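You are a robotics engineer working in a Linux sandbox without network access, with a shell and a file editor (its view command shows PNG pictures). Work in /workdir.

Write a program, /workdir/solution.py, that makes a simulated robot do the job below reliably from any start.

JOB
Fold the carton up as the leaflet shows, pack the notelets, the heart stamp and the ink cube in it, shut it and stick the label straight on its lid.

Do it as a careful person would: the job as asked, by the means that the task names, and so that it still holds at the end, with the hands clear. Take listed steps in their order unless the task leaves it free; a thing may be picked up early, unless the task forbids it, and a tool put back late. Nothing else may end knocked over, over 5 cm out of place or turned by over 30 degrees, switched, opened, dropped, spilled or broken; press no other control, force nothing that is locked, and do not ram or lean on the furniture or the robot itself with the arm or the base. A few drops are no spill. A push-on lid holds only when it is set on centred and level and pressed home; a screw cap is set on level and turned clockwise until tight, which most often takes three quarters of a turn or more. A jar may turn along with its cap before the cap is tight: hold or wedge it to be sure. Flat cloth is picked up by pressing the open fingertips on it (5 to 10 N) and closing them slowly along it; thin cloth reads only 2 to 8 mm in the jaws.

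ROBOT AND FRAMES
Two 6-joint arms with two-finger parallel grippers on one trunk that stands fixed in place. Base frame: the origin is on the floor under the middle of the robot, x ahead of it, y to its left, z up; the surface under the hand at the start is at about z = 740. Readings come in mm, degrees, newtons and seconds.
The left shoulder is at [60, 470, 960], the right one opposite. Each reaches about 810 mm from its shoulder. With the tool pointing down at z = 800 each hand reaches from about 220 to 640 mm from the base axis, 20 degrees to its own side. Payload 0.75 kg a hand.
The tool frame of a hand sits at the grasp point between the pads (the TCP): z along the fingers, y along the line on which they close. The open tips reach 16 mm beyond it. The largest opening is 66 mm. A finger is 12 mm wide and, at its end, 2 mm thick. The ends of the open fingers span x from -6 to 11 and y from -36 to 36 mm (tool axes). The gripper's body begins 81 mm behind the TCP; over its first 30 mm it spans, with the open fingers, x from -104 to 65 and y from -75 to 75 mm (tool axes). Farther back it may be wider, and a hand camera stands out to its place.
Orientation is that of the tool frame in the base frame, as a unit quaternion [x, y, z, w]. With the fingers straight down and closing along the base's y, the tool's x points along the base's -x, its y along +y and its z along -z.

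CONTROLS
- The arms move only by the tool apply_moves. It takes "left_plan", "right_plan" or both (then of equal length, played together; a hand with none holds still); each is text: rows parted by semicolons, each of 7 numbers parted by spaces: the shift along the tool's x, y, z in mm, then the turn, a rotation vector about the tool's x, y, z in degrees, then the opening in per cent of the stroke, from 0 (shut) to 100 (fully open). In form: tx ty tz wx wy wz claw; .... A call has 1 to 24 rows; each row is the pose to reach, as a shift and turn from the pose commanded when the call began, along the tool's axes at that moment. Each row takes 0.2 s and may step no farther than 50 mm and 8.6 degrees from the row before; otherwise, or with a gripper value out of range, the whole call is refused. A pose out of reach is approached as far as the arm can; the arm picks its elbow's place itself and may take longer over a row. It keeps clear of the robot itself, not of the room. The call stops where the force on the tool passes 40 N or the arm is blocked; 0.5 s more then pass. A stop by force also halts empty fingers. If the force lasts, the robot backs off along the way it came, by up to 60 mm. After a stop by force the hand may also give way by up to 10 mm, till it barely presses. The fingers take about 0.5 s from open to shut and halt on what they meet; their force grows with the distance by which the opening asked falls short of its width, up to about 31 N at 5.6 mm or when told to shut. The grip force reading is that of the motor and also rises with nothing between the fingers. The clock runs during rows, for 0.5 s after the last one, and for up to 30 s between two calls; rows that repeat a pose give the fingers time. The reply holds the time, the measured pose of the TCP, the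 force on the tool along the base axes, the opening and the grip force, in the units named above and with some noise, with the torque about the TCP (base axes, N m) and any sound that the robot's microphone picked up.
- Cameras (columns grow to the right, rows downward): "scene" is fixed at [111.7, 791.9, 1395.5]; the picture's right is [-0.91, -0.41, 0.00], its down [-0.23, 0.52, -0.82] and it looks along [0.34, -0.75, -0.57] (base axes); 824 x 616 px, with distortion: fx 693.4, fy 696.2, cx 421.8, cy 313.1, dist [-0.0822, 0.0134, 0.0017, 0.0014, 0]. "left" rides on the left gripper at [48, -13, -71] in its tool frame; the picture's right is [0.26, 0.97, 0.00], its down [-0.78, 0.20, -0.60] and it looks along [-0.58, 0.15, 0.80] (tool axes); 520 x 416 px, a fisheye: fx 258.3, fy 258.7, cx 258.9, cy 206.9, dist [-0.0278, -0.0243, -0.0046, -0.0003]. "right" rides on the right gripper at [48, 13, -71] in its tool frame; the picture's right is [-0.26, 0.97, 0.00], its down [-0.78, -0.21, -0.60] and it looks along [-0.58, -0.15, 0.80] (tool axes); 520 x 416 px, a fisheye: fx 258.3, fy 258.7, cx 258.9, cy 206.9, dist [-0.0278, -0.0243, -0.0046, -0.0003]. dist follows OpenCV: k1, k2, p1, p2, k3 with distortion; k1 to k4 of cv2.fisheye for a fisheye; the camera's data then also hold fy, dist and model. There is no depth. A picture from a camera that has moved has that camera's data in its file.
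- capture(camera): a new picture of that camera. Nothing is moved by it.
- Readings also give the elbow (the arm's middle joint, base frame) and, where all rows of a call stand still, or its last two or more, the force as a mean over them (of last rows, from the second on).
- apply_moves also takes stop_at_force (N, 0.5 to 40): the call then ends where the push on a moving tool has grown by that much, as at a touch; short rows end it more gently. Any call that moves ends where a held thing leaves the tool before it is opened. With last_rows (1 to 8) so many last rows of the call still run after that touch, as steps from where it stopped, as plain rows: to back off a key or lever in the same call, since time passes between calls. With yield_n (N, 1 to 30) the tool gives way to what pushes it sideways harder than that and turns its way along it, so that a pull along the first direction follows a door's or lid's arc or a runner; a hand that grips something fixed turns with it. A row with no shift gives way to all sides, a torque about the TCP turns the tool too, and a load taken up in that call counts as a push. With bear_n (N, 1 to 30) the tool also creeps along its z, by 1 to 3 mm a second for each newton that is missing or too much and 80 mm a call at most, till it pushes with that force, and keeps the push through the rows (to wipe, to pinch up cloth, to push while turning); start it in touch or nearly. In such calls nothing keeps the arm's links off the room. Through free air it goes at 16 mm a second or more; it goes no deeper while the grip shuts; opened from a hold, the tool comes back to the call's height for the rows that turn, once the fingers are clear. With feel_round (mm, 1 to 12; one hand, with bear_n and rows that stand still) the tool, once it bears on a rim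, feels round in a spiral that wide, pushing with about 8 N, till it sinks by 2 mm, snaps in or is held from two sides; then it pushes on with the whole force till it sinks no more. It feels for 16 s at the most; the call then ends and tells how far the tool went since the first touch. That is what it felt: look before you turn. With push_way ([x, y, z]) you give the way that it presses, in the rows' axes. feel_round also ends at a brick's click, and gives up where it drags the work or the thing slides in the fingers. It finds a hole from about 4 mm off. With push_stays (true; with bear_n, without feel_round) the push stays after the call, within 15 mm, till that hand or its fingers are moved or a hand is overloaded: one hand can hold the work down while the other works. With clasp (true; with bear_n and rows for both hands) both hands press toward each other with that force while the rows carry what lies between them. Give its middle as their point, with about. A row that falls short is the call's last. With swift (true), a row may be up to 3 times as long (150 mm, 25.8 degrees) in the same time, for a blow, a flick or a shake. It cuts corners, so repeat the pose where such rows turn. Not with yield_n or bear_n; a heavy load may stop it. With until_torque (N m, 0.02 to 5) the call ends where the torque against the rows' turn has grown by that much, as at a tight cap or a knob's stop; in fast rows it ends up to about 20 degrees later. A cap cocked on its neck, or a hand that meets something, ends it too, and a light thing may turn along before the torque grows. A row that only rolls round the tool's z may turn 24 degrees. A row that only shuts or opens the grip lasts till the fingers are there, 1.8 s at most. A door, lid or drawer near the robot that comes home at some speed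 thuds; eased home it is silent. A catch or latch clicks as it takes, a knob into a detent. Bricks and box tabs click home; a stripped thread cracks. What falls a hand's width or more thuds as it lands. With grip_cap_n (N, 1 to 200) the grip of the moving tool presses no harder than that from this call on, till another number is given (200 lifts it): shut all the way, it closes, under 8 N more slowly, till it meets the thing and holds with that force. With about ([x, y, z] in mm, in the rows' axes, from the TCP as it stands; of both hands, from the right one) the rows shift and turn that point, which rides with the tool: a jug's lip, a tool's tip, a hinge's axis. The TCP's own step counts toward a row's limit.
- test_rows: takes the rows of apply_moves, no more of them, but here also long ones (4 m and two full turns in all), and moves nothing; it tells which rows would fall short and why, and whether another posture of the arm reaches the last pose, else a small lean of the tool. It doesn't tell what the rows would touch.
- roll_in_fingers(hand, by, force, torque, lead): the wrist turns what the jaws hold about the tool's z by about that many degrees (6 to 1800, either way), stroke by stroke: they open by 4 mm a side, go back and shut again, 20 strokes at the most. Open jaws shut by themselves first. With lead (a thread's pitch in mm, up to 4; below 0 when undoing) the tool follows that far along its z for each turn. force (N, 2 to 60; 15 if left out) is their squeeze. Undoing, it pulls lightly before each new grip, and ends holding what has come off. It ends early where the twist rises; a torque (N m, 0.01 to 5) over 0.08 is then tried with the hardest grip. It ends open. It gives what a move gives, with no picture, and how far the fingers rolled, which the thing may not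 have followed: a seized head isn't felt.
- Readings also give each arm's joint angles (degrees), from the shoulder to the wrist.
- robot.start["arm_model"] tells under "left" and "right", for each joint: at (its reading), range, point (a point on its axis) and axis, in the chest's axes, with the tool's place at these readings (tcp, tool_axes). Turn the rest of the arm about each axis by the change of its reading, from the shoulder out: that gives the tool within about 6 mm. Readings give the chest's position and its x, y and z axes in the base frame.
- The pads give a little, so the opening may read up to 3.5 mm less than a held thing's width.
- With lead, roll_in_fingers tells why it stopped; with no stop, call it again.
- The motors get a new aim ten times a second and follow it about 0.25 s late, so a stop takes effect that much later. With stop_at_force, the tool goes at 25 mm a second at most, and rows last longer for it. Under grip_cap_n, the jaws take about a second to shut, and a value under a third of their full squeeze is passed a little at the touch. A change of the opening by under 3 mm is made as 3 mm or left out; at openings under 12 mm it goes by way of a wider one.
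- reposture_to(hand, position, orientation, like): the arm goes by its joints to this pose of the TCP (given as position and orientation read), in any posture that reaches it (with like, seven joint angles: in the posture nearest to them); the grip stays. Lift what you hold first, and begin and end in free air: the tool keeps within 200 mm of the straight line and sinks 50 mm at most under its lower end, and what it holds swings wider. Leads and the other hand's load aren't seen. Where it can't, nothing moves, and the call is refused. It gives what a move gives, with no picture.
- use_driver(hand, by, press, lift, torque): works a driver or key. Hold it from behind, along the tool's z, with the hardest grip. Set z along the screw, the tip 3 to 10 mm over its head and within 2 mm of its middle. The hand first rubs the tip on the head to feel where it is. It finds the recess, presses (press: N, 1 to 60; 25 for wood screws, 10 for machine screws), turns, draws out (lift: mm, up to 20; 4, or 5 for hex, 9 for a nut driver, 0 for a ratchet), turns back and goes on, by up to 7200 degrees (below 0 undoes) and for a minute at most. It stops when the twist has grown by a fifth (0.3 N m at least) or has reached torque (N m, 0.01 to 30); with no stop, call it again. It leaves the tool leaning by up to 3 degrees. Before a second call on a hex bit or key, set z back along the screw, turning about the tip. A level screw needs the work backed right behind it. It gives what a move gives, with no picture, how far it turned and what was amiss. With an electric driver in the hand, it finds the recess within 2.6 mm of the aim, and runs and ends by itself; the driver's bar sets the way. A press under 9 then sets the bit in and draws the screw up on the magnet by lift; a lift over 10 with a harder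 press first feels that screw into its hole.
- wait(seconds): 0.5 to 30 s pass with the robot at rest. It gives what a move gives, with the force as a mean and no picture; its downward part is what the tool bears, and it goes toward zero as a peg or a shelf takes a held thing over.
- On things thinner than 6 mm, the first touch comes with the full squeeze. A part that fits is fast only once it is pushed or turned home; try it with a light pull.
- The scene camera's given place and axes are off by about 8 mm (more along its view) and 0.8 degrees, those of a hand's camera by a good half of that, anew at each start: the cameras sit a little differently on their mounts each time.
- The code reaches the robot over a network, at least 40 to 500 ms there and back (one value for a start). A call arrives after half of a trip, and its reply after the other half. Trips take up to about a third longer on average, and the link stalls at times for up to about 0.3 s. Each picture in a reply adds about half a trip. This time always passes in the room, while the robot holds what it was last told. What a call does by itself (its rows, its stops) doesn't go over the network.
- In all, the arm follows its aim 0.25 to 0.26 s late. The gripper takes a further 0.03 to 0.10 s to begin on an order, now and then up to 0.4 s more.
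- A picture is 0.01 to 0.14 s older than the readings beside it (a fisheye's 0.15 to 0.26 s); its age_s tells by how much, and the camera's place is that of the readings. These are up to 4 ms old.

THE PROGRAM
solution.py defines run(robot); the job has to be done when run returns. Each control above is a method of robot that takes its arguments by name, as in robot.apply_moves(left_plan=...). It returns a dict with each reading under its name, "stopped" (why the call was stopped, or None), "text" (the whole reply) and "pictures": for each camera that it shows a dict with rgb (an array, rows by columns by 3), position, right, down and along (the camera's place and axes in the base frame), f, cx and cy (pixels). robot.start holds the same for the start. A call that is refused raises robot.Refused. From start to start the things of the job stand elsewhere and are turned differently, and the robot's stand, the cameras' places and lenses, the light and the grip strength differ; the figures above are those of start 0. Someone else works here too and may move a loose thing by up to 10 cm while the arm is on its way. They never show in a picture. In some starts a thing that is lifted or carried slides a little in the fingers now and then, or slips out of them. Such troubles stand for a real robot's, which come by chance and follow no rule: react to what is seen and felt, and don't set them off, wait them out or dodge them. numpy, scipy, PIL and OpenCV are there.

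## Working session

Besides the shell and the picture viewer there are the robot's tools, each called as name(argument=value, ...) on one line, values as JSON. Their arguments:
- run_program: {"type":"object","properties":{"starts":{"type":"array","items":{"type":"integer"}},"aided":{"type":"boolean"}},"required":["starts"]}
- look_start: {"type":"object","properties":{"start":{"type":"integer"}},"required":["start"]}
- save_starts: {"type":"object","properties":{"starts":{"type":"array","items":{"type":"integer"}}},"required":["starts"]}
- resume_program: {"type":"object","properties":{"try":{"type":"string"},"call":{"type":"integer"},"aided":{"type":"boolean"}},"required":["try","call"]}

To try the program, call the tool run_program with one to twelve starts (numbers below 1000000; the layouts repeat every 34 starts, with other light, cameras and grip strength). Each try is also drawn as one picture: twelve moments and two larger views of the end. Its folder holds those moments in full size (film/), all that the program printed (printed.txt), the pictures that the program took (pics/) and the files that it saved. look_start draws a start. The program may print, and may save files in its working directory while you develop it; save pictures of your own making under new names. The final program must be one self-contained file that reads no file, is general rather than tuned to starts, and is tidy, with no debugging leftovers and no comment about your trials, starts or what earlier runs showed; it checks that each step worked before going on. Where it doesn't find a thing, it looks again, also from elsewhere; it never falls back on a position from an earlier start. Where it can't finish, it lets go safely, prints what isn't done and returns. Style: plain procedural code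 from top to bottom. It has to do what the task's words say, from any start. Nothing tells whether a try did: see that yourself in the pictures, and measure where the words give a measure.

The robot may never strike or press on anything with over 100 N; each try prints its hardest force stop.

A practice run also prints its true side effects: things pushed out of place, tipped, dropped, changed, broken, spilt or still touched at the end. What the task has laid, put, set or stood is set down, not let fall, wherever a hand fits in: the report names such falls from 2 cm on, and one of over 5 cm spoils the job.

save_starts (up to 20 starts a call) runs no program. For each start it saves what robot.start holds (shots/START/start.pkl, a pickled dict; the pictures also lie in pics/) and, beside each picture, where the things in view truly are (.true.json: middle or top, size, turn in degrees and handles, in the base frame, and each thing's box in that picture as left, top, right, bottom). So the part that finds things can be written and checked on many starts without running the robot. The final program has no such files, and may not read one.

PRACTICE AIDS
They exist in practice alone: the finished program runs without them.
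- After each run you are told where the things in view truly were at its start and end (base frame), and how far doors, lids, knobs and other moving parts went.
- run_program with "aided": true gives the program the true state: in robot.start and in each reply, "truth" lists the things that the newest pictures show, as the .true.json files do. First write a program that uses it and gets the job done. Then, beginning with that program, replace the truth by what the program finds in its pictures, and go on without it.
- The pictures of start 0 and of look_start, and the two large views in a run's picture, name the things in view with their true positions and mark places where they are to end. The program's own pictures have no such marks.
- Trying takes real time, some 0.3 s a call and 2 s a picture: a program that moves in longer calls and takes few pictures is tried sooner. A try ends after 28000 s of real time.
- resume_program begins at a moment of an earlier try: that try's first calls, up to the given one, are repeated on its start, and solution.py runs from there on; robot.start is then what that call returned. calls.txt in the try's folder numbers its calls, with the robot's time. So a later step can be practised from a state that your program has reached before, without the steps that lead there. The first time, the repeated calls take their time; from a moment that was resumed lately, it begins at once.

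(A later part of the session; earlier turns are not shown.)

```bash
cd /workdir/f; wc -l *.py; cat a.py b.py
```

```text
   286 a.py
   222 b.py
   280 c.py
   162 d.py
   109 dbg.py
   257 e.py
    24 fake.py
   698 g.py
    17 off.py
    16 t1.py
    14 t2.py
    20 t3.py
    12 t4.py
    10 t5.py
    10 t6.py
    33 x1.py
  2170 total
from functools import lru_cache
from itertools import product

import numpy as np
import cv2
from scipy.optimize import least_squares, minimize
from scipy.spatial import cKDTree
from scipy.spatial.distance import cdist
from scipy.spatial.transform import Rotation as Rot

HANDS = ('left', 'right')
SIDE = {'left': -1, 'right': 1}          # the sign of u on each hand's side of the carton
OTHER = {'left': 'right', 'right': 'left'}
JOINTS = [0, 1, 3, 4, 5, 6]
UPPER_ARM, FOREARM, HAND, ELBOW = 305.9, 300.0, 200.0, 11.2   # three lengths, and the elbow's reading when it is straight
TABLE = 740.0
CARD = 1.5
DOWN = np.diag([-1.0, 1.0, -1.0])
TIP = np.array([2.7, 0.0, 16.5])         # middle of the shut fingertips, tool axes
STICK = np.array([0.12, 0.72, 0.46, 0.16, 0.20, 0.19])   # degrees that a joint trails its command
SAG = np.array([0.0, 1.05, 0.48, -0.07, 0.0, 0.0])       # degrees that it hangs below its command
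STIFF = np.array([43.0, 265.0, 227.0, 78.0, 37.0, 10.4])  # N m per radian
S = {}


class Failed(Exception):
    pass


# ---------------------------------------------------------------- geometry

def unit(v):
    v = np.asarray(v, float)
    return v / np.linalg.norm(v)


def rot(axis, deg):
    if isinstance(axis, str):
        axis = np.eye(3)['xyz'.index(axis)]
    return cv2.Rodrigues(unit(axis) * np.radians(deg))[0]


def from_vec(deg):
    return cv2.Rodrigues(np.radians(np.asarray(deg, float)))[0]


def to_vec(R):
    return Rot.from_matrix(R).as_rotvec(degrees=True)


def axes(z, y):
    """Tool axes with the fingers along z that close as nearly along y as they can."""
    z = unit(z)
    x = unit(np.cross(y, z))
    return np.column_stack([x, np.cross(z, x), z])


# ---------------------------------------------------------------- the arms

def forward(h, q, jacobian=False):
    m = S['model'][h]
    R, t, points, ways = np.eye(3), np.zeros(3), [], []
    for point, axis, turn in zip(m['point'], m['axis'], np.radians(q - m['at'])):
        points.append(R @ point + t)
        ways.append(R @ axis)
        r = cv2.Rodrigues(axis * turn)[0]
        t = t + R @ (point - r @ point)
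        R = R @ r
    p = R @ m['tcp'] + t
    if jacobian:
        return p, R @ m['axes'], np.vstack([np.cross(ways, p - np.array(points)).T, 100 * np.array(ways).T]), points
    return p, R @ m['axes']


def inverse(h, p, R, q):
    """Joint angles near q for a pose, and by how much they miss it."""
    q = np.array(q, float)
    for _ in range(40):
        p0, R0, J, _ = forward(h, q, True)
        miss = np.r_[p - p0, 100 * np.radians(to_vec(R @ R0.T))]
        if np.linalg.norm(miss) < 0.01:
            break
        step = np.linalg.solve(J.T @ J + np.eye(6), J.T @ miss)
        q += np.degrees(step) * 0.4 / max(0.4, abs(step).max())
    return q, np.linalg.norm(miss)


def next_joints(h, p, R, q):
    """Like inverse, for the next row of a path: near a straight wrist the forearm rolls little and the hand leans a bit instead."""
    start, q = q, np.array(q, float)
    for _ in range(25):
        p0, R0, J, _ = forward(h, q, True)
        J[:3] += np.cross(J[3:].T / 100, R0 @ TIP).T
        drag = 40 * max(0, 1 - abs(q[4] - S['offset'][h][4]) / 20)
        J = np.vstack([J, np.eye(6)[3] * drag])
        miss = np.r_[p - p0 + (R - R0) @ TIP, 100 * np.radians(to_vec(R @ R0.T)), drag * np.radians(start[3] - q[3])]
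        step = np.linalg.solve(J.T @ J + np.eye(6), J.T @ miss)
        q += np.degrees(step) * 0.4 / max(0.4, abs(step).max())
        if abs(step).max() < 1e-5:
            break
    return q, max(np.linalg.norm(miss[:3]), np.linalg.norm(miss[3:6]) / 14)


def margin(h, q):
    limits = S['model'][h]['range']
    return np.minimum(q - limits[:, 0], limits[:, 1] - q).min(-1)


def postures(h, p, R):
    """The joint angles of the usual posture for any array of poses, and the degrees (or millimetres of reach) to spare."""
    x, y, z = np.moveaxis(p - HAND * R[..., 2] - S['model'][h]['point'][1], -1, 0)
    heading, out = np.arctan2(y, x), np.hypot(x, y)
    span = np.hypot(out, z)
    upper = np.arctan2(z, out) + np.arccos(np.clip((span ** 2 + UPPER_ARM ** 2 - FOREARM ** 2) / (2 * UPPER_ARM * span), -1, 1))
    fore = np.arctan2(z - UPPER_ARM * np.sin(upper), out - UPPER_ARM * np.cos(upper))
    along = np.stack([np.cos(fore) * np.cos(heading), np.cos(fore) * np.sin(heading), np.sin(fore)], -1)
    across = np.stack([-np.sin(heading), np.cos(heading), 0 * heading], -1)
    W = np.stack([along, across, np.cross(across, along)], -2) @ R
    roll, bend, spin = np.arctan2(W[..., 1, 2], W[..., 2, 2]), np.arccos(np.clip(W[..., 0, 2], -1, 1)), np.arctan2(W[..., 0, 1], -W[..., 0, 0])
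    q = np.degrees(np.stack([SIDE[h] * heading, -upper, upper - fore, SIDE[h] * roll, bend, SIDE[h] * spin], -1))
    q += np.array([0, 90 - ELBOW, ELBOW, 0, 0, 0]) - S['offset'][h]
    return q, np.minimum(margin(h, q), UPPER_ARM + FOREARM - 3 - span)


def read_pose(h):
    r = S['reply']
    return np.array(r[h + '_position'], float), Rot.from_quat(r[h + '_orientation']).as_matrix()


def read_joints(h):
    return inverse(h, *read_pose(h), np.array(S['reply'][h + '_joint angles'])[JOINTS])[0]


def opening(h):
    return S['reply'][h + '_width']


def wait(seconds):
    S['reply'] = S['robot'].wait(seconds=seconds)


def now(h):
    """Where the tool truly is."""
    return forward(h, read_joints(h) + S['offset'][h])


def begin(robot):
    S.update(robot=robot, reply=robot.start, model={}, offset={}, mount={}, command={}, joints={}, lead={}, trim={}, grip={},
             adrift=set(HANDS), clicked=False, load={}, hold=None, packed=[],
             place=np.array([350.0, 0.0, -90.0]), angles=dict.fromkeys(NAMES[1:], 0.0), unsure={},
             things={'stand': box((-20, 0, 633), 0, (400, 2000, 400))})
    S['given mount'] = {}
    chest = np.array(robot.start['chest position'])
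    for h in HANDS:
        m = robot.start['arm_model'][h]
        S['model'][h] = dict(at=np.array(m['at'])[JOINTS], range=np.array(m['range'])[JOINTS],
                             point=np.array(m['point'])[JOINTS] + chest, axis=[unit(m['axis'][j]) for j in JOINTS],
                             tcp=m['tcp'] + chest, axes=Rot.from_matrix(np.transpose(m['tool_axes'])).as_matrix())
        p, R = read_pose(h)
        c, Rc = given_pose(robot.start['pictures'][h])
        S['mount'][h] = S['given mount'][h] = (R.T @ (c - p), R.T @ Rc)
        S['offset'][h] = np.zeros(6)
        S['command'][h] = (p, R)
        S['joints'][h] = read_joints(h)
        S['lead'][h] = np.zeros(6)
        S['trim'][h] = np.zeros(6)
        S['grip'][h] = 100.0


def aim(h):
    """The true pose that the hand was last sent to."""
    return forward(h, S['joints'][h] + S['offset'][h])


def send(rows, restore_other=True, **options):
    """Play rows of commanded poses (p, R, grip), for one hand or both; False if they were cut short."""
    fine = {h: [S['command'][h] + (S['grip'][h],)] for h in rows}
    for row in zip(*rows.values()):
        count = max(len(between(fine[h][-1], pose, 49, 8.4, np.zeros(3))) for h, pose in zip(rows, row))
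        for h, pose in zip(rows, row):
            fine[h] += between(fine[h][-1], pose, 49, 8.4, np.zeros(3), count)
    for i in range(1, max(map(len, fine.values())), 24):
        plans = {}
        for h in rows:
            p0, R0, _ = fine[h][i - 1]
            plans[h + '_plan'] = '; '.join(' '.join('%.3f' % v for v in np.r_[R0.T @ (p - p0), to_vec(R0.T @ R), g])
                                           for p, R, g in fine[h][i:i + 24])
        S['reply'] = reply = S['robot'].apply_moves(**plans, **options)
        S['clicked'] |= 'click' in str(reply.get('heard'))
        halted = reply['stopped'] or any('out of reach' in key for key in reply)
        for h in rows:
            p, R, S['grip'][h] = fine[h][i:i + 24][-1]
            S['command'][h] = read_pose(h) if halted else (p, R)
            if halted:
                S['joints'][h], S['lead'][h] = read_joints(h), np.zeros(6)
                S['adrift'].add(h)
        if reply['stopped'] and len(rows) == 1 and restore_other:
            # A stop also sets the other hand's command to where it stands, which takes away its push.
            other = OTHER[h]
            before, S['command'][other] = S['command'][other], read_pose(other)
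            S['adrift'].add(other)
            send({other: [before + (S['grip'][other],)]}, False)
            S['reply'] = reply
        if reply['stopped'] and 'left the tool' not in reply['stopped']:
            raise Failed('the arm was stopped ' + reply['stopped'])
        if halted:
            return False
    return True


def strain(h, q, force, point=TIP):
    """How far the joints' commands must lie ahead for a point of the tool to push with this force."""
    _, R, J, _ = forward(h, q + S['offset'][h], True)
    return np.degrees(J.T @ np.r_[force, np.cross(R @ point, force) / 100] / 1000 / STIFF)


def press(h, force, point=TIP, shares=(1,)):
    """Stay where the hand is and push with this force."""
    q = S['joints'][h] = read_joints(h)
    S['lead'][h] = np.zeros(6)
    send({h: [forward(h, q - SAG + strain(h, q, share * np.array(force, float), point)) + (S['grip'][h],) for share in shares]})


def follow(paths, rest=1, push={}, **options):
    """Take the hands through true poses (p, R, grip), one to a row, leading each joint by its friction."""
    rows, ends = {}, {}
    count = max(map(len, paths.values())) + rest
    for h, path in paths.items():
        q, lead, rows[h] = S['joints'][h], S['lead'][h], []
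        for p, R, g in path:
            new, miss = next_joints(h, p, R, q + S['offset'][h])
            new -= S['offset'][h]
            if miss > 1 or margin(h, new) < 1.2:
                raise Failed('the %s hand does not reach %s %s' % (h, np.round(p), np.round(new)))
            lead = np.clip(lead + 4 * (new - q), -STICK, STICK)
            q = new
            rows[h].append(forward(h, q + lead - SAG + S['trim'][h] + (strain(h, q, *push[h]) if h in push else 0)) + (g,))
        rows[h] += rows[h][-1:] * (count - len(path))
        ends[h] = q, lead
    for h in ends:
        S['joints'][h], S['lead'][h] = ends[h]
    return send(rows, **options)


def between(a, b, step=25.0, turn=6.0, point=TIP, least=1):
    """Poses from a (left out) to b, with the given point of the tool on a straight line."""
    start, end = a[0] + a[1] @ point, b[0] + b[1] @ point
    w = to_vec(a[1].T @ b[1])
    n = int(max(least, np.ceil(np.linalg.norm(end - start) / step), np.ceil(np.linalg.norm(w) / turn)))
    path = []
    for t in np.arange(1, n + 1) / n:
        R = a[1] @ from_vec(w * t)
        path.append((start + t * (end - start) - R @ point, R, b[2]))
    return path


def route(h, poses, step=25.0, turn=6.0):
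    """Rows through the poses (p, R) or (p, R, grip), from where the hand was last sent."""
    path, last = [], aim(h) + (S['grip'][h],)
    for pose in poses:
        pose = (np.asarray(pose[0], float), pose[1], pose[2] if len(pose) > 2 else last[2])
        path += between(last, pose, step, turn)
        last = pose
    return path


def go(h, *poses, step=25.0, turn=6.0, **options):
    return follow({h: route(h, poses, step, turn)}, **options)


def settle(h, within=0.8, tries=4):
    """In free air, nudge the joints until the fingertips are where they were sent."""
    for _ in range(tries):
        (p, R), (p0, R0) = aim(h), now(h)
        if np.linalg.norm(p + R @ TIP - p0 - R0 @ TIP) < within:
            break
        miss = S['joints'][h] - read_joints(h)
        lead = S['lead'][h].copy()
        for j in np.flatnonzero(abs(miss) > 0.04):
            if lead[j] * np.sign(miss[j]) < 0.9 * STICK[j]:
                lead[j] = np.sign(miss[j]) * STICK[j]
                S['trim'][h][j] *= 0.5
            else:
                S['trim'][h][j] += 0.8 * miss[j]
        S['lead'][h] = lead
        send({h: [forward(h, S['joints'][h] + lead - SAG + S['trim'][h]) + (S['grip'][h],)] * 2})


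# ---------------------------------------------------------------- the carton's panels

def mirrored(half):
    return half + [(-u, v) for u, v in half[::-1] if u]


# name: (parent, a point of its crease, the way from the crease to its free end, outline), all on the flat blank
PANELS = {
    'base': (None, (0, 0), (1, 0), mirrored([(75.7, -46), (75.7, 46)])),
    'front': ('base', (0, -46), (0, -1), mirrored([(0, -86), (6, -88), (10.5, -92), (12, -95.5), (73.4, -95.5), (73.4, -46)])),
    'back': ('base', (0, 46), (0, 1), mirrored([(73.4, 46), (73.4, 96)])),
    'lid': ('back', (0, 96), (0, 1), mirrored([(67.5, 96), (67.5, 185.5)])),
    'tuck': ('lid', (0, 185.5), (0, 1), mirrored([(63, 185.5), (63, 208), (60, 219), (53, 226), (43, 229)])),
}
for hand, s in SIDE.items():
    for part, parent, u, corners in [
            ('front ear', 'front', 73.4, [(73.4, -93.5), (92, -93.5), (114.5, -79), (114.5, -53), (111, -49), (73.4, -49)]),
            ('back ear', 'back', 73.4, [(73.4, 49), (111, 49), (114.5, 53), (114.5, 79), (92, 93.5), (73.4, 93.5)]),
            ('outer', 'base', 75.7, [(75.7, -46.5), (125.7, -46.5), (125.7, 46.5), (75.7, 46.5)]),
            ('top', hand + ' outer', 125.7, [(125.7, -44), (130.6, -43.3), (130.6, 43.3), (125.7, 44)]),
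            ('inner', hand + ' top', 130.6, [(130.6, -43.3), (179, -41), (179, 41), (130.6, 43.3)]),
            ('wing', 'lid', 67.5, [(67.5, 98), (76, 99), (90, 107), (100, 118), (107, 130), (109.5, 140), (109.5, 164), (67.5, 180)])]:
        PANELS[hand + ' ' + part] = (parent, (s * u, 0), (s, 0), [(s * a, b) for a, b in corners[::s]])


def fold(angles):
    """For each panel, the turn and shift that take it from the flat blank to its place in the carton's frame."""
    poses = {None: (np.eye(3), np.zeros(3))}
    for name, (parent, point, way, _) in PANELS.items():
        R, t = poses[parent]
        r = rot([way[1], -way[0], 0], angles.get(name, 0.0))
        c = np.array([point[0], point[1], CARD / 2])
        poses[name] = (R @ r, t + R @ (c - r @ c))
    return poses


def spread(corners, step=5.0):
    corners = np.array(corners, 'float32')
    low, high = corners.min(0), corners.max(0)
    grid = np.stack(np.meshgrid(*[np.linspace(a, b, int((b - a) / step) + 2) for a, b in zip(low, high)]), -1).reshape(-1, 2)
    inside = [cv2.pointPolygonTest(corners, tuple(p), True) > -0.3 for p in grid.tolist()]
    return np.c_[grid[inside], np.full(sum(inside), CARD / 2)]


SKIN = {name: spread(panel[3]) for name, panel in PANELS.items()}


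@lru_cache(None)
def hand_balls(h, width):
    """Balls (x, y, z, radius) in the tool's axes that fill the hand."""
    balls = []
    for side in (-1, 1):
        for s in (2, 7, 13, 20, 28, 37, 47, 58, 70, 84):
            r, wide = 1.2 + 0.15 * s, s if s < 80 else 45
            for x in np.linspace(-2.5 - 0.22 * wide + r, 8 + 0.3 * wide - r, 3):
                balls.append((x, side * (width / 2 + r), 16.5 - s, r))
        balls += [(x, side * y, -97, 16) for x in (-14, 14) for y in (12, 36, 60)]
    balls += [(0, 0, z, 32) for z in (-112, -140, -170, -200)]
    balls += [(54, 14 * SIDE[h], -78, 11), (-50, 0, -127, 18), (-82, 0, -122, 28)]
    return np.array(balls)


# ---------------------------------------------------------------- moving through free air

def box(centre, yaw, size, slope=0):
    return np.array(centre, float), rot('z', yaw) @ rot('x', slope), np.array(size) / 2


def box_gap(points, centre, R, half):
    beyond = abs((points - centre) @ R) - half
    return np.linalg.norm(np.maximum(beyond, 0), axis=-1) + np.minimum(beyond.max(-1), 0)


def clearance(points):
    """How far points are from the nearest of the things round the carton; below zero inside one."""
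    return np.min([box_gap(points, *thing) for thing in S['things'].values()], 0)


def hand_at(h, pose):
    balls = hand_balls(h, round(pose[2] * 0.66))
    return np.c_[balls[:, :3] @ pose[1].T + pose[0], balls[:, 3]]


def body(h, q, grip):
    """Balls that fill the hand, what it carries and the forearm, in the base frame."""
    p, R, _, joints = forward(h, q + S['offset'][h], True)
    arm = [np.r_[joints[4] + (joints[2] - joints[4]) * k, 36] for k in np.linspace(0, 1, 8)]
    load = [np.r_[p + R @ [0, 0, 30 if S['load'][h][0] == 'label' else 6], 34]] if h in S['load'] else []
    return np.vstack([hand_at(h, (p, R, grip))] + arm + load)


def carton_points():
    origin, M = frame(S['place'])
    return np.vstack([SKIN[name] @ R.T + t for name, (R, t) in fold(S['angles']).items() if name]) @ M.T + origin


def room(h, q, grip, tree):
    """How far the hand in this posture is from the nearest thing; the tree holds the carton's points."""
    balls, others = body(h, q, grip), body(OTHER[h], S['joints'][OTHER[h]], S['grip'][OTHER[h]])
    centres, radii = balls[:, :3], balls[:, 3]
    gaps = [tree.query(centres)[0], clearance(centres), centres[:, 2] - TABLE, (cdist(centres, others[:, :3]) - others[:, 3]).min(1)]
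    return (np.min(gaps, 0) - radii).min()


def posture(h, p, R):
    q, spare = postures(h, p, R)
    return q if spare > 1.5 else None


def is_free(h, pose, least=15):
    q = posture(h, *pose[:2])
    return q is not None and room(h, q, pose[2], cKDTree(carton_points())) > least


def swing(h, stops):
    """Joint angles, one set to a row, through the given ones."""
    rows = []
    for a, b in zip(stops, stops[1:]):
        (p0, R0), (p1, R1) = forward(h, a), forward(h, b)
        n = int(max(abs(b - a).max() / 7.5, np.linalg.norm(p1 - p0) / 42, np.linalg.norm(to_vec(R0.T @ R1)) / 7.5)) + 1
        rows += [a + (b - a) * t for t in np.arange(1, n + 1) / n]
    return rows


def travel(h, pose):
    """Take a hand to a pose by the shortest of several ways that keeps clear of things."""
    start, goal = S['joints'][h], posture(h, *pose[:2])
    if goal is None:
        raise Failed('the %s hand does not reach %s' % (h, np.round(pose[0])))
    grip = pose[2] if len(pose) > 2 else S['grip'][h]
    tree = cKDTree(carton_points())
    vias = []
    for q in (start, goal):
        p, R = forward(h, q + S['offset'][h])
        shifts = [[0, 0, 45], [0, 0, 100], [0, 0, 160], -50 * R[:, 2], [-25, -SIDE[h] * 70, 60], [-50, -SIDE[h] * 110, 130]]
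        vias.append([[]] + [[v] for v in (posture(h, p + shift, R) for shift in shifts) if v is not None and v[4] > min(25, q[4] - 3)])
    ways = sorted((swing(h, [start] + a + b + [goal]) for a in vias[0] for b in vias[1]), key=len)
    first, last = room(h, start, S['grip'][h], tree), room(h, goal, grip, tree)
    best = (-np.inf, None)
    for way in ways:
        spare = np.inf
        for i, q in enumerate(way):
            wanted = min(18, first + 3 * i, last + 3 * (len(way) - 1 - i))
            spare = min(spare, room(h, q, grip if i > 1 else S['grip'][h], tree) - wanted)
            if spare <= best[0]:
                break
        else:
            best = (spare, way)
        if best[0] > -2:
            break
    if best[0] < -4 or last < 4: print('   TRAVEL', h, 'spare %.0f first %.0f last %.0f' % (best[0], first, last))
    follow({h: [forward(h, q + S['offset'][h]) + (grip if i else S['grip'][h],) for i, q in enumerate(best[1] + [goal])]}, rest=0)
    (p, R), (p0, R0) = aim(h), now(h)
    if h in S['adrift'] or np.linalg.norm(p + R @ TIP - p0 - R0 @ TIP) > 25:
        S['adrift'].discard(h)
        S['reply'] = S['robot'].reposture_to(hand=h, position=list(S['command'][h][0]), like=S['reply'][h + '_joint angles'],
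                                             orientation=list(Rot.from_matrix(S['command'][h][1]).as_quat()))


# ---------------------------------------------------------------- poses at the carton

def frame(place):
    """Origin and axes of the carton (u to the right, v to the lid, z up) from x, y and yaw."""
    return np.array([place[0], place[1], TABLE]), rot('z', place[2])


def tilt(du, dv, az):
    """Tool axes in the carton's frame: the hand leans du degrees toward +u and dv toward +v; its camera is on the side az."""
    z = unit([-np.tan(np.radians(du)), -np.tan(np.radians(dv)), -1])
    return axes(z, np.cross(z, [np.cos(np.radians(az)), np.sin(np.radians(az)), 0]))


def own(h):
    """The direction of a hand's own side in the carton's frame, in degrees."""
    return 90 - 90 * SIDE[h]


def at(u, v, z, R, grip=None, point=TIP):
    """The pose that puts a point of the tool at (u, v, z) of the carton's frame, with the axes R of that frame."""
    origin, M = frame(S['place'])
    return (origin + M @ [u, v, z] - M @ R @ point, M @ R) + (() if grip is None else (grip,))


def over(x, y, z, R):
    """The pose with the open fingertips z above a spot of the table, with axes R as for a carton that lies straight."""
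    R = rot('z', -90) @ R
    return np.array([x, y, TABLE + z]) - R @ TIP, R, 100


def pad(R, way, width):
    """The tip of the finger that lies toward this way, in the tool's axes."""
    return TIP + [0, np.sign(R[:, 1] @ way) * width / 2, 0]


def finger_at(u, v, z, R, way, width):
    return at(u, v, z, R, width / 0.66, pad(R, way, width))


def back(pose, distance, up=0):
    """A pose drawn back along its fingers, and raised."""
    return (pose[0] - distance * pose[1][:, 2] + [0, 0, up],) + pose[1:]


def opened(pose, width):
    return pose[:2] + (width / 0.66,)


def local(h, point=TIP):
    """Where a point of the tool is in the carton's frame."""
    (origin, M), (p, R) = frame(S['place']), now(h)
    return M.T @ (p + R @ point - origin)


def sweep(pose, who, marks, step):
    """The poses pose(who, mark) for marks in small steps on from the first of the given ones."""
    marks, path = np.array(marks, float), []
    for a, b in zip(marks, marks[1:]):
        n = int(np.linalg.norm(b - a) / step) + 1
        path += [pose(who, a + (b - a) * t) for t in np.arange(1, n + 1) / n]
    return path
```

```bash
cd /workdir/f; cat e.py
```

```text
# ---------------------------------------------------------------- the first look round

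# Views as (mm ahead, mm to the hand's own side, height, lean to that side, lean ahead, the camera's side)
HIGH_VIEWS = [(-20, 110, 280, 0, 0, -90), (0, 130, 170, 15, 0, 0), (-20, 70, 160, 22, -12, -50)]
LOW_VIEWS = [(0, 40, 60, 22, 12, -55), (0, 30, 60, 28, -10, 50), (-10, 20, 60, 18, 30, 0)]
ASIDE = (-10, 310, 290, 0, 0, -90)


def view_pose(h, view, x=350, y=0):
    s, (ahead, aside, z, du, dv, az) = SIDE[h], view
    return over(x + ahead, y - s * aside, z, tilt(s * du, dv, 90 - s * (90 - az)))


def take_views(views, x=350, y=0):
    """Pictures from both hands in turn, while the other stands aside."""
    pics = []
    for h in HANDS:
        for pose in [view_pose(h, view, x, y) for view in views]:
            if is_free(h, pose):
                travel(h, pose)
                pics.append(look(h))
        travel(h, view_pose(h, ASIDE))
    return pics


def map_things(pics):
    for pic in pics:
        pic['pose'] = camera_pose(pic['hand'], pic['q'])
    map_table(pics)
    for name in SIZE:
        search(name, pics)


def survey():
    """Find everything on the table, and measure the arms and the cameras on the flat blank."""
    pics, fitted, places = [], [], []
    for h in sorted(HANDS, key=lambda h: -abs(now(h)[0][1])):
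        travel(h, view_pose(h, ASIDE))
        pics.append(look(h))
    pics += take_views(HIGH_VIEWS)
    for pic in pics:
        place = search_place(pic, {})[0]
        if place is not None and fit_rim(pic, place):
            fitted.append(pic)
            places.append(place)
    if min(sum(pic['hand'] == h for pic in fitted) for h in HANDS) < 2:
        raise Failed('the flat carton is not seen well')
    groups = [(np.median(places, 0), fitted)]
    place, misfit = calibrate(groups)
    if misfit > 2.5:
        raise Failed('the pictures of the flat carton do not agree')
    S['place'] = place
    map_things(pics)
    for pic in take_views(LOW_VIEWS, np.clip(place[0], 320, 400), np.clip(place[1], -80, 80)):
        found = search_place(pic, {}, place)[0]
        if found is not None and fit_rim(pic, found):
            if np.linalg.norm(found - place) > 14:
                place = found
                groups.append((place, []))
            groups[-1][1].append(pic)
    S['place'], misfit = calibrate(groups)
    if misfit > 2.5:
        raise Failed('the pictures of the flat carton do not agree')
    map_things(pics)


# ---------------------------------------------------------------- watching the carton

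def parked(h):
    return at(SIDE[h] * 190, 0, 150, tilt(SIDE[h] * 10, 0, own(h)), 100)


def front_view(h):
    return at(SIDE[h] * 150, -30, 130, tilt(SIDE[h] * 8, 0, -90), 100)


def visit(h, pose):
    """Travel to a view, unless the hand is about there or cannot be; True if it is there."""
    p, R = aim(h)
    if np.linalg.norm(p - pose[0]) < 25 and np.linalg.norm(to_vec(R.T @ pose[1])) < 8:
        return True
    for view in (pose, back(pose, 0, 50), (pose[0] + [50, 0, 20],) + pose[1:], (pose[0] + [-50, -SIDE[h] * 50, 20],) + pose[1:]):
        if is_free(h, view, 10):
            travel(h, view)
            return True
    return False


def observe(h, view=parked, **expected):
    """Look at the carton with one hand and update its place and angles; returns how far it has moved."""
    before = S['place']
    for pose in (view and view(h), front_view(h) if view is parked else parked(h), view_pose(h, HIGH_VIEWS[0])):
        if pose and not visit(h, pose):
            continue
        pic = look(h)
        fit = track([pic], before, S['angles'], S['unsure'])
        if fit[2] < 0.75 or np.linalg.norm(fit[0] - before) > 12:
            found = search_place(pic, S['angles'], before)[0]
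            if found is not None:
                fit = max(fit, track([pic], found, S['angles'], S['unsure']), key=lambda fit: fit[2])
        if fit[2] > 0.55:
            S['place'], S['angles'] = fit[:2]
            return np.linalg.norm((S['place'] - before) * [1, 1, 1.5])
    raise Failed('the carton does not look as it should')


# ---------------------------------------------------------------- holding the carton down and dragging it

def on_flap(h):
    return at(SIDE[h] * 143, 0, 4, tilt(SIDE[h] * 20, 0, own(h)), 100)


def on_base(h):
    return at(SIDE[h] * 17, -8, 4, tilt(SIDE[h] * 17, 0, 90 + SIDE[h] * 68), 0)


def on_side(h):
    return at(SIDE[h] * 73, -10, 32, tilt(0, -25, -90), 60)


def touch(h, spot, force):
    """Bring a hand to a spot of the carton, watched by the other, and push down there or clamp the side wall."""
    visit(OTHER[h], parked(OTHER[h]))
    travel(h, back(spot(h), 25, 50))
    if observe(OTHER[h]) > 15:
        raise Failed('the carton has been moved')
    S['hold'] = h, spot
    go(h, back(spot(h), 0, 8), step=25, rest=0)
    go(h, spot(h), step=4, rest=0)
    if spot is on_side:
        go(h, opened(spot(h), 0), rest=3, grip_cap_n=20)
        if not 2 < opening(h) < 10:
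            raise Failed('the side wall is not between the fingers')
    press(h, [0, 0, -force], shares=(0.25, 0.5, 0.75, 1))


def release():
    """Take the hand that holds the carton off it."""
    if S['hold']:
        (h, spot), S['hold'] = S['hold'], None
        press(h, [0, 0, 2])
        pose = now(h) + spot(h)[2:]
        follow({h: [back(pose, 0, z) for z in (0, 0, 0)[:3 * (spot is on_side)] + (5, 12, 30, 60)]}, rest=0, grip_cap_n=200)
        visit(h, parked(h))


def on_floor(h):
    return at(SIDE[h] * 15, 0, 2.5, tilt(SIDE[h] * 12, 0, own(h)), 100 if max(S['angles']['front'], S['angles']['back']) < 20 else 66)


def on_floor_across(h):
    return at(0, 0, 2.5, tilt(0, 12 if S['place'][0] < 330 else -8, -90), 100)


def on_lid(h):
    return at(0, 0, 51, tilt(SIDE[h] * 5, 0, own(h)), 100)


def drag(goal):
    """Slide the carton to a place."""
    start = S['place']
    spots = [on_floor, on_floor_across] if S['angles']['back'] < 20 else [on_floor]
    if min(S['angles']['left top'], S['angles']['right top']) > 80:
        spots = [on_lid] if S['angles']['lid'] > 75 else [on_side]
    ends = np.array([start, goal])
    h, spot = max(((h, spot) for spot in spots for h in HANDS), key=lambda k: min(
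        joint_ease([(k[0], [k[1](k[0])])], ends).min(), *(hand_ease([(k[0], [k[1](k[0])])], place) for place in ends), 15))
    release()
    force = 4 if spot is on_side else 8 if spot is on_lid else 11
    touch(h, spot, force)
    move, (p, R) = goal - S['place'], now(h)
    n = int(max(np.linalg.norm(move[:2]) / 12, abs(move[2]) / 3)) + 2
    turns, shifts = carried(S['place'] + np.outer(np.arange(1, n + 1) / n, move))
    push = 0.3 * force * np.r_[unit(move[:2] + 1e-6), 0] - [0, 0, force]
    follow({h: [(M @ p + t, M @ R, S['grip'][h]) for M, t in zip(turns, shifts)]}, push={h: (push, TIP)})
    S['place'] = goal
    release()
    observe(h)


# ---------------------------------------------------------------- choosing where the carton lies for a step

PLACES = np.stack(np.meshgrid(np.arange(260, 481, 12.0), np.arange(-200, 201, 16.0), np.arange(-130, -49, 10.0)), -1).reshape(-1, 3)


def carried(places):
    """The turns and shifts that take the carton from where it is to each of these places."""
    origin, M = frame(S['place'])
    turns = Rot.from_rotvec(places[:, 2:] * [0, 0, 1], degrees=True).as_matrix() @ M.T
    return turns, np.c_[places[:, :2], np.full(len(places), TABLE)] - turns @ origin


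def joint_ease(needs, places):
    """For each place of the carton, the degrees that the joints have to spare on these paths [(hand, poses)]."""
    turns, shifts = carried(places)
    ease = []
    for h, path in needs:
        p, R = [np.array([pose[k] for pose in path]) for k in (0, 1)]
        q, spare = postures(h, p @ turns.transpose(0, 2, 1) + shifts[:, None], turns[:, None] @ R)
        jump = abs(np.diff(q, axis=1)).max((1, 2), initial=0)
        ease.append(np.minimum(np.minimum(spare - 1.5, q[..., 4] / 2 - 4).min(1), 100 - jump))
    return np.min(ease, 0)


def hand_ease(needs, place):
    """The millimetres that the hands have to spare to the things round the carton, with the carton at this place."""
    (turn,), (shift,) = carried(place[None])
    balls = np.vstack([hand_at(h, pose) for h, path in needs for pose in path])
    return (clearance(balls[:, :3] @ turn.T + shift) - balls[:, 3]).min() - 4


def best_place(needs):
    """The cost of doing these paths at the best place that the carton can be dragged to, and that place."""
    def cost(ease):
        return 20 * np.exp(-np.maximum(ease, -30) / 3)
    places = np.vstack([S['place'], PLACES])
    effort = np.linalg.norm((places - S['place']) * [1, 1, 2], axis=1) / 120 + 3 * (np.arange(len(places)) > 0)
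    joints, points, best = joint_ease(needs, places), carton_points()[::4], (np.inf, None)
    touching = (clearance(points) < 2).sum()
    for i in np.argsort(cost(joints) + effort):
        if cost(joints[i]) + effort[i] >= min(best[0], 200):
            break
        turns, shifts = carried(S['place'] + np.outer([0.15, 0.3, 0.5, 0.75, 1], places[i] - S['place']))
        moved = points @ turns.transpose(0, 2, 1) + shifts[:, None]
        ease = min(joints[i], clearance(moved[-1]).min() - 2, moved[-1][moved[-1][:, 2] < TABLE + 5, 0].min() - S['table edge'] + 12)
        if cost(ease) + effort[i] < best[0]:
            total = cost(min(ease, hand_ease(needs, places[i]))) + effort[i]
            if total < best[0] and (clearance(moved) < 2).sum(1).max() <= touching + 1:
                best = total, places[i]
    return best


def arrange(options, needs, extra=lambda option: 0):
    """Of several ways to do a step, pick the easiest and drag the carton to where it can be done; needs(option) gives its paths."""
    for attempt in range(4):
        best = (200, None, None)
        for option in sorted(options, key=extra):
            if extra(option) < best[0]:
                cost, place = best_place(needs(option))
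                best = min(best, (cost + extra(option), place, option), key=lambda plan: plan[0])
        if best[1] is None:
            break
        if np.linalg.norm(best[1] - S['place']) < 3 * attempt + 1:
            return best[2]
        drag(best[1])
    raise Failed('the carton cannot be brought to a place with room for this')


def prepare(hands, paths, spot):
    """Arrange the carton for one of these hands to follow its paths while the other holds it at a spot; returns the working hand."""
    h = arrange(hands, lambda h: [(h, path) for path in paths(h)] + [(OTHER[h], [spot(OTHER[h])])], lambda h: 2 * (S['hold'] != (OTHER[h], spot)))
    if S['hold'] != (OTHER[h], spot):
        release()
        touch(OTHER[h], spot, 5 if spot is on_side else 21)
    return h
```

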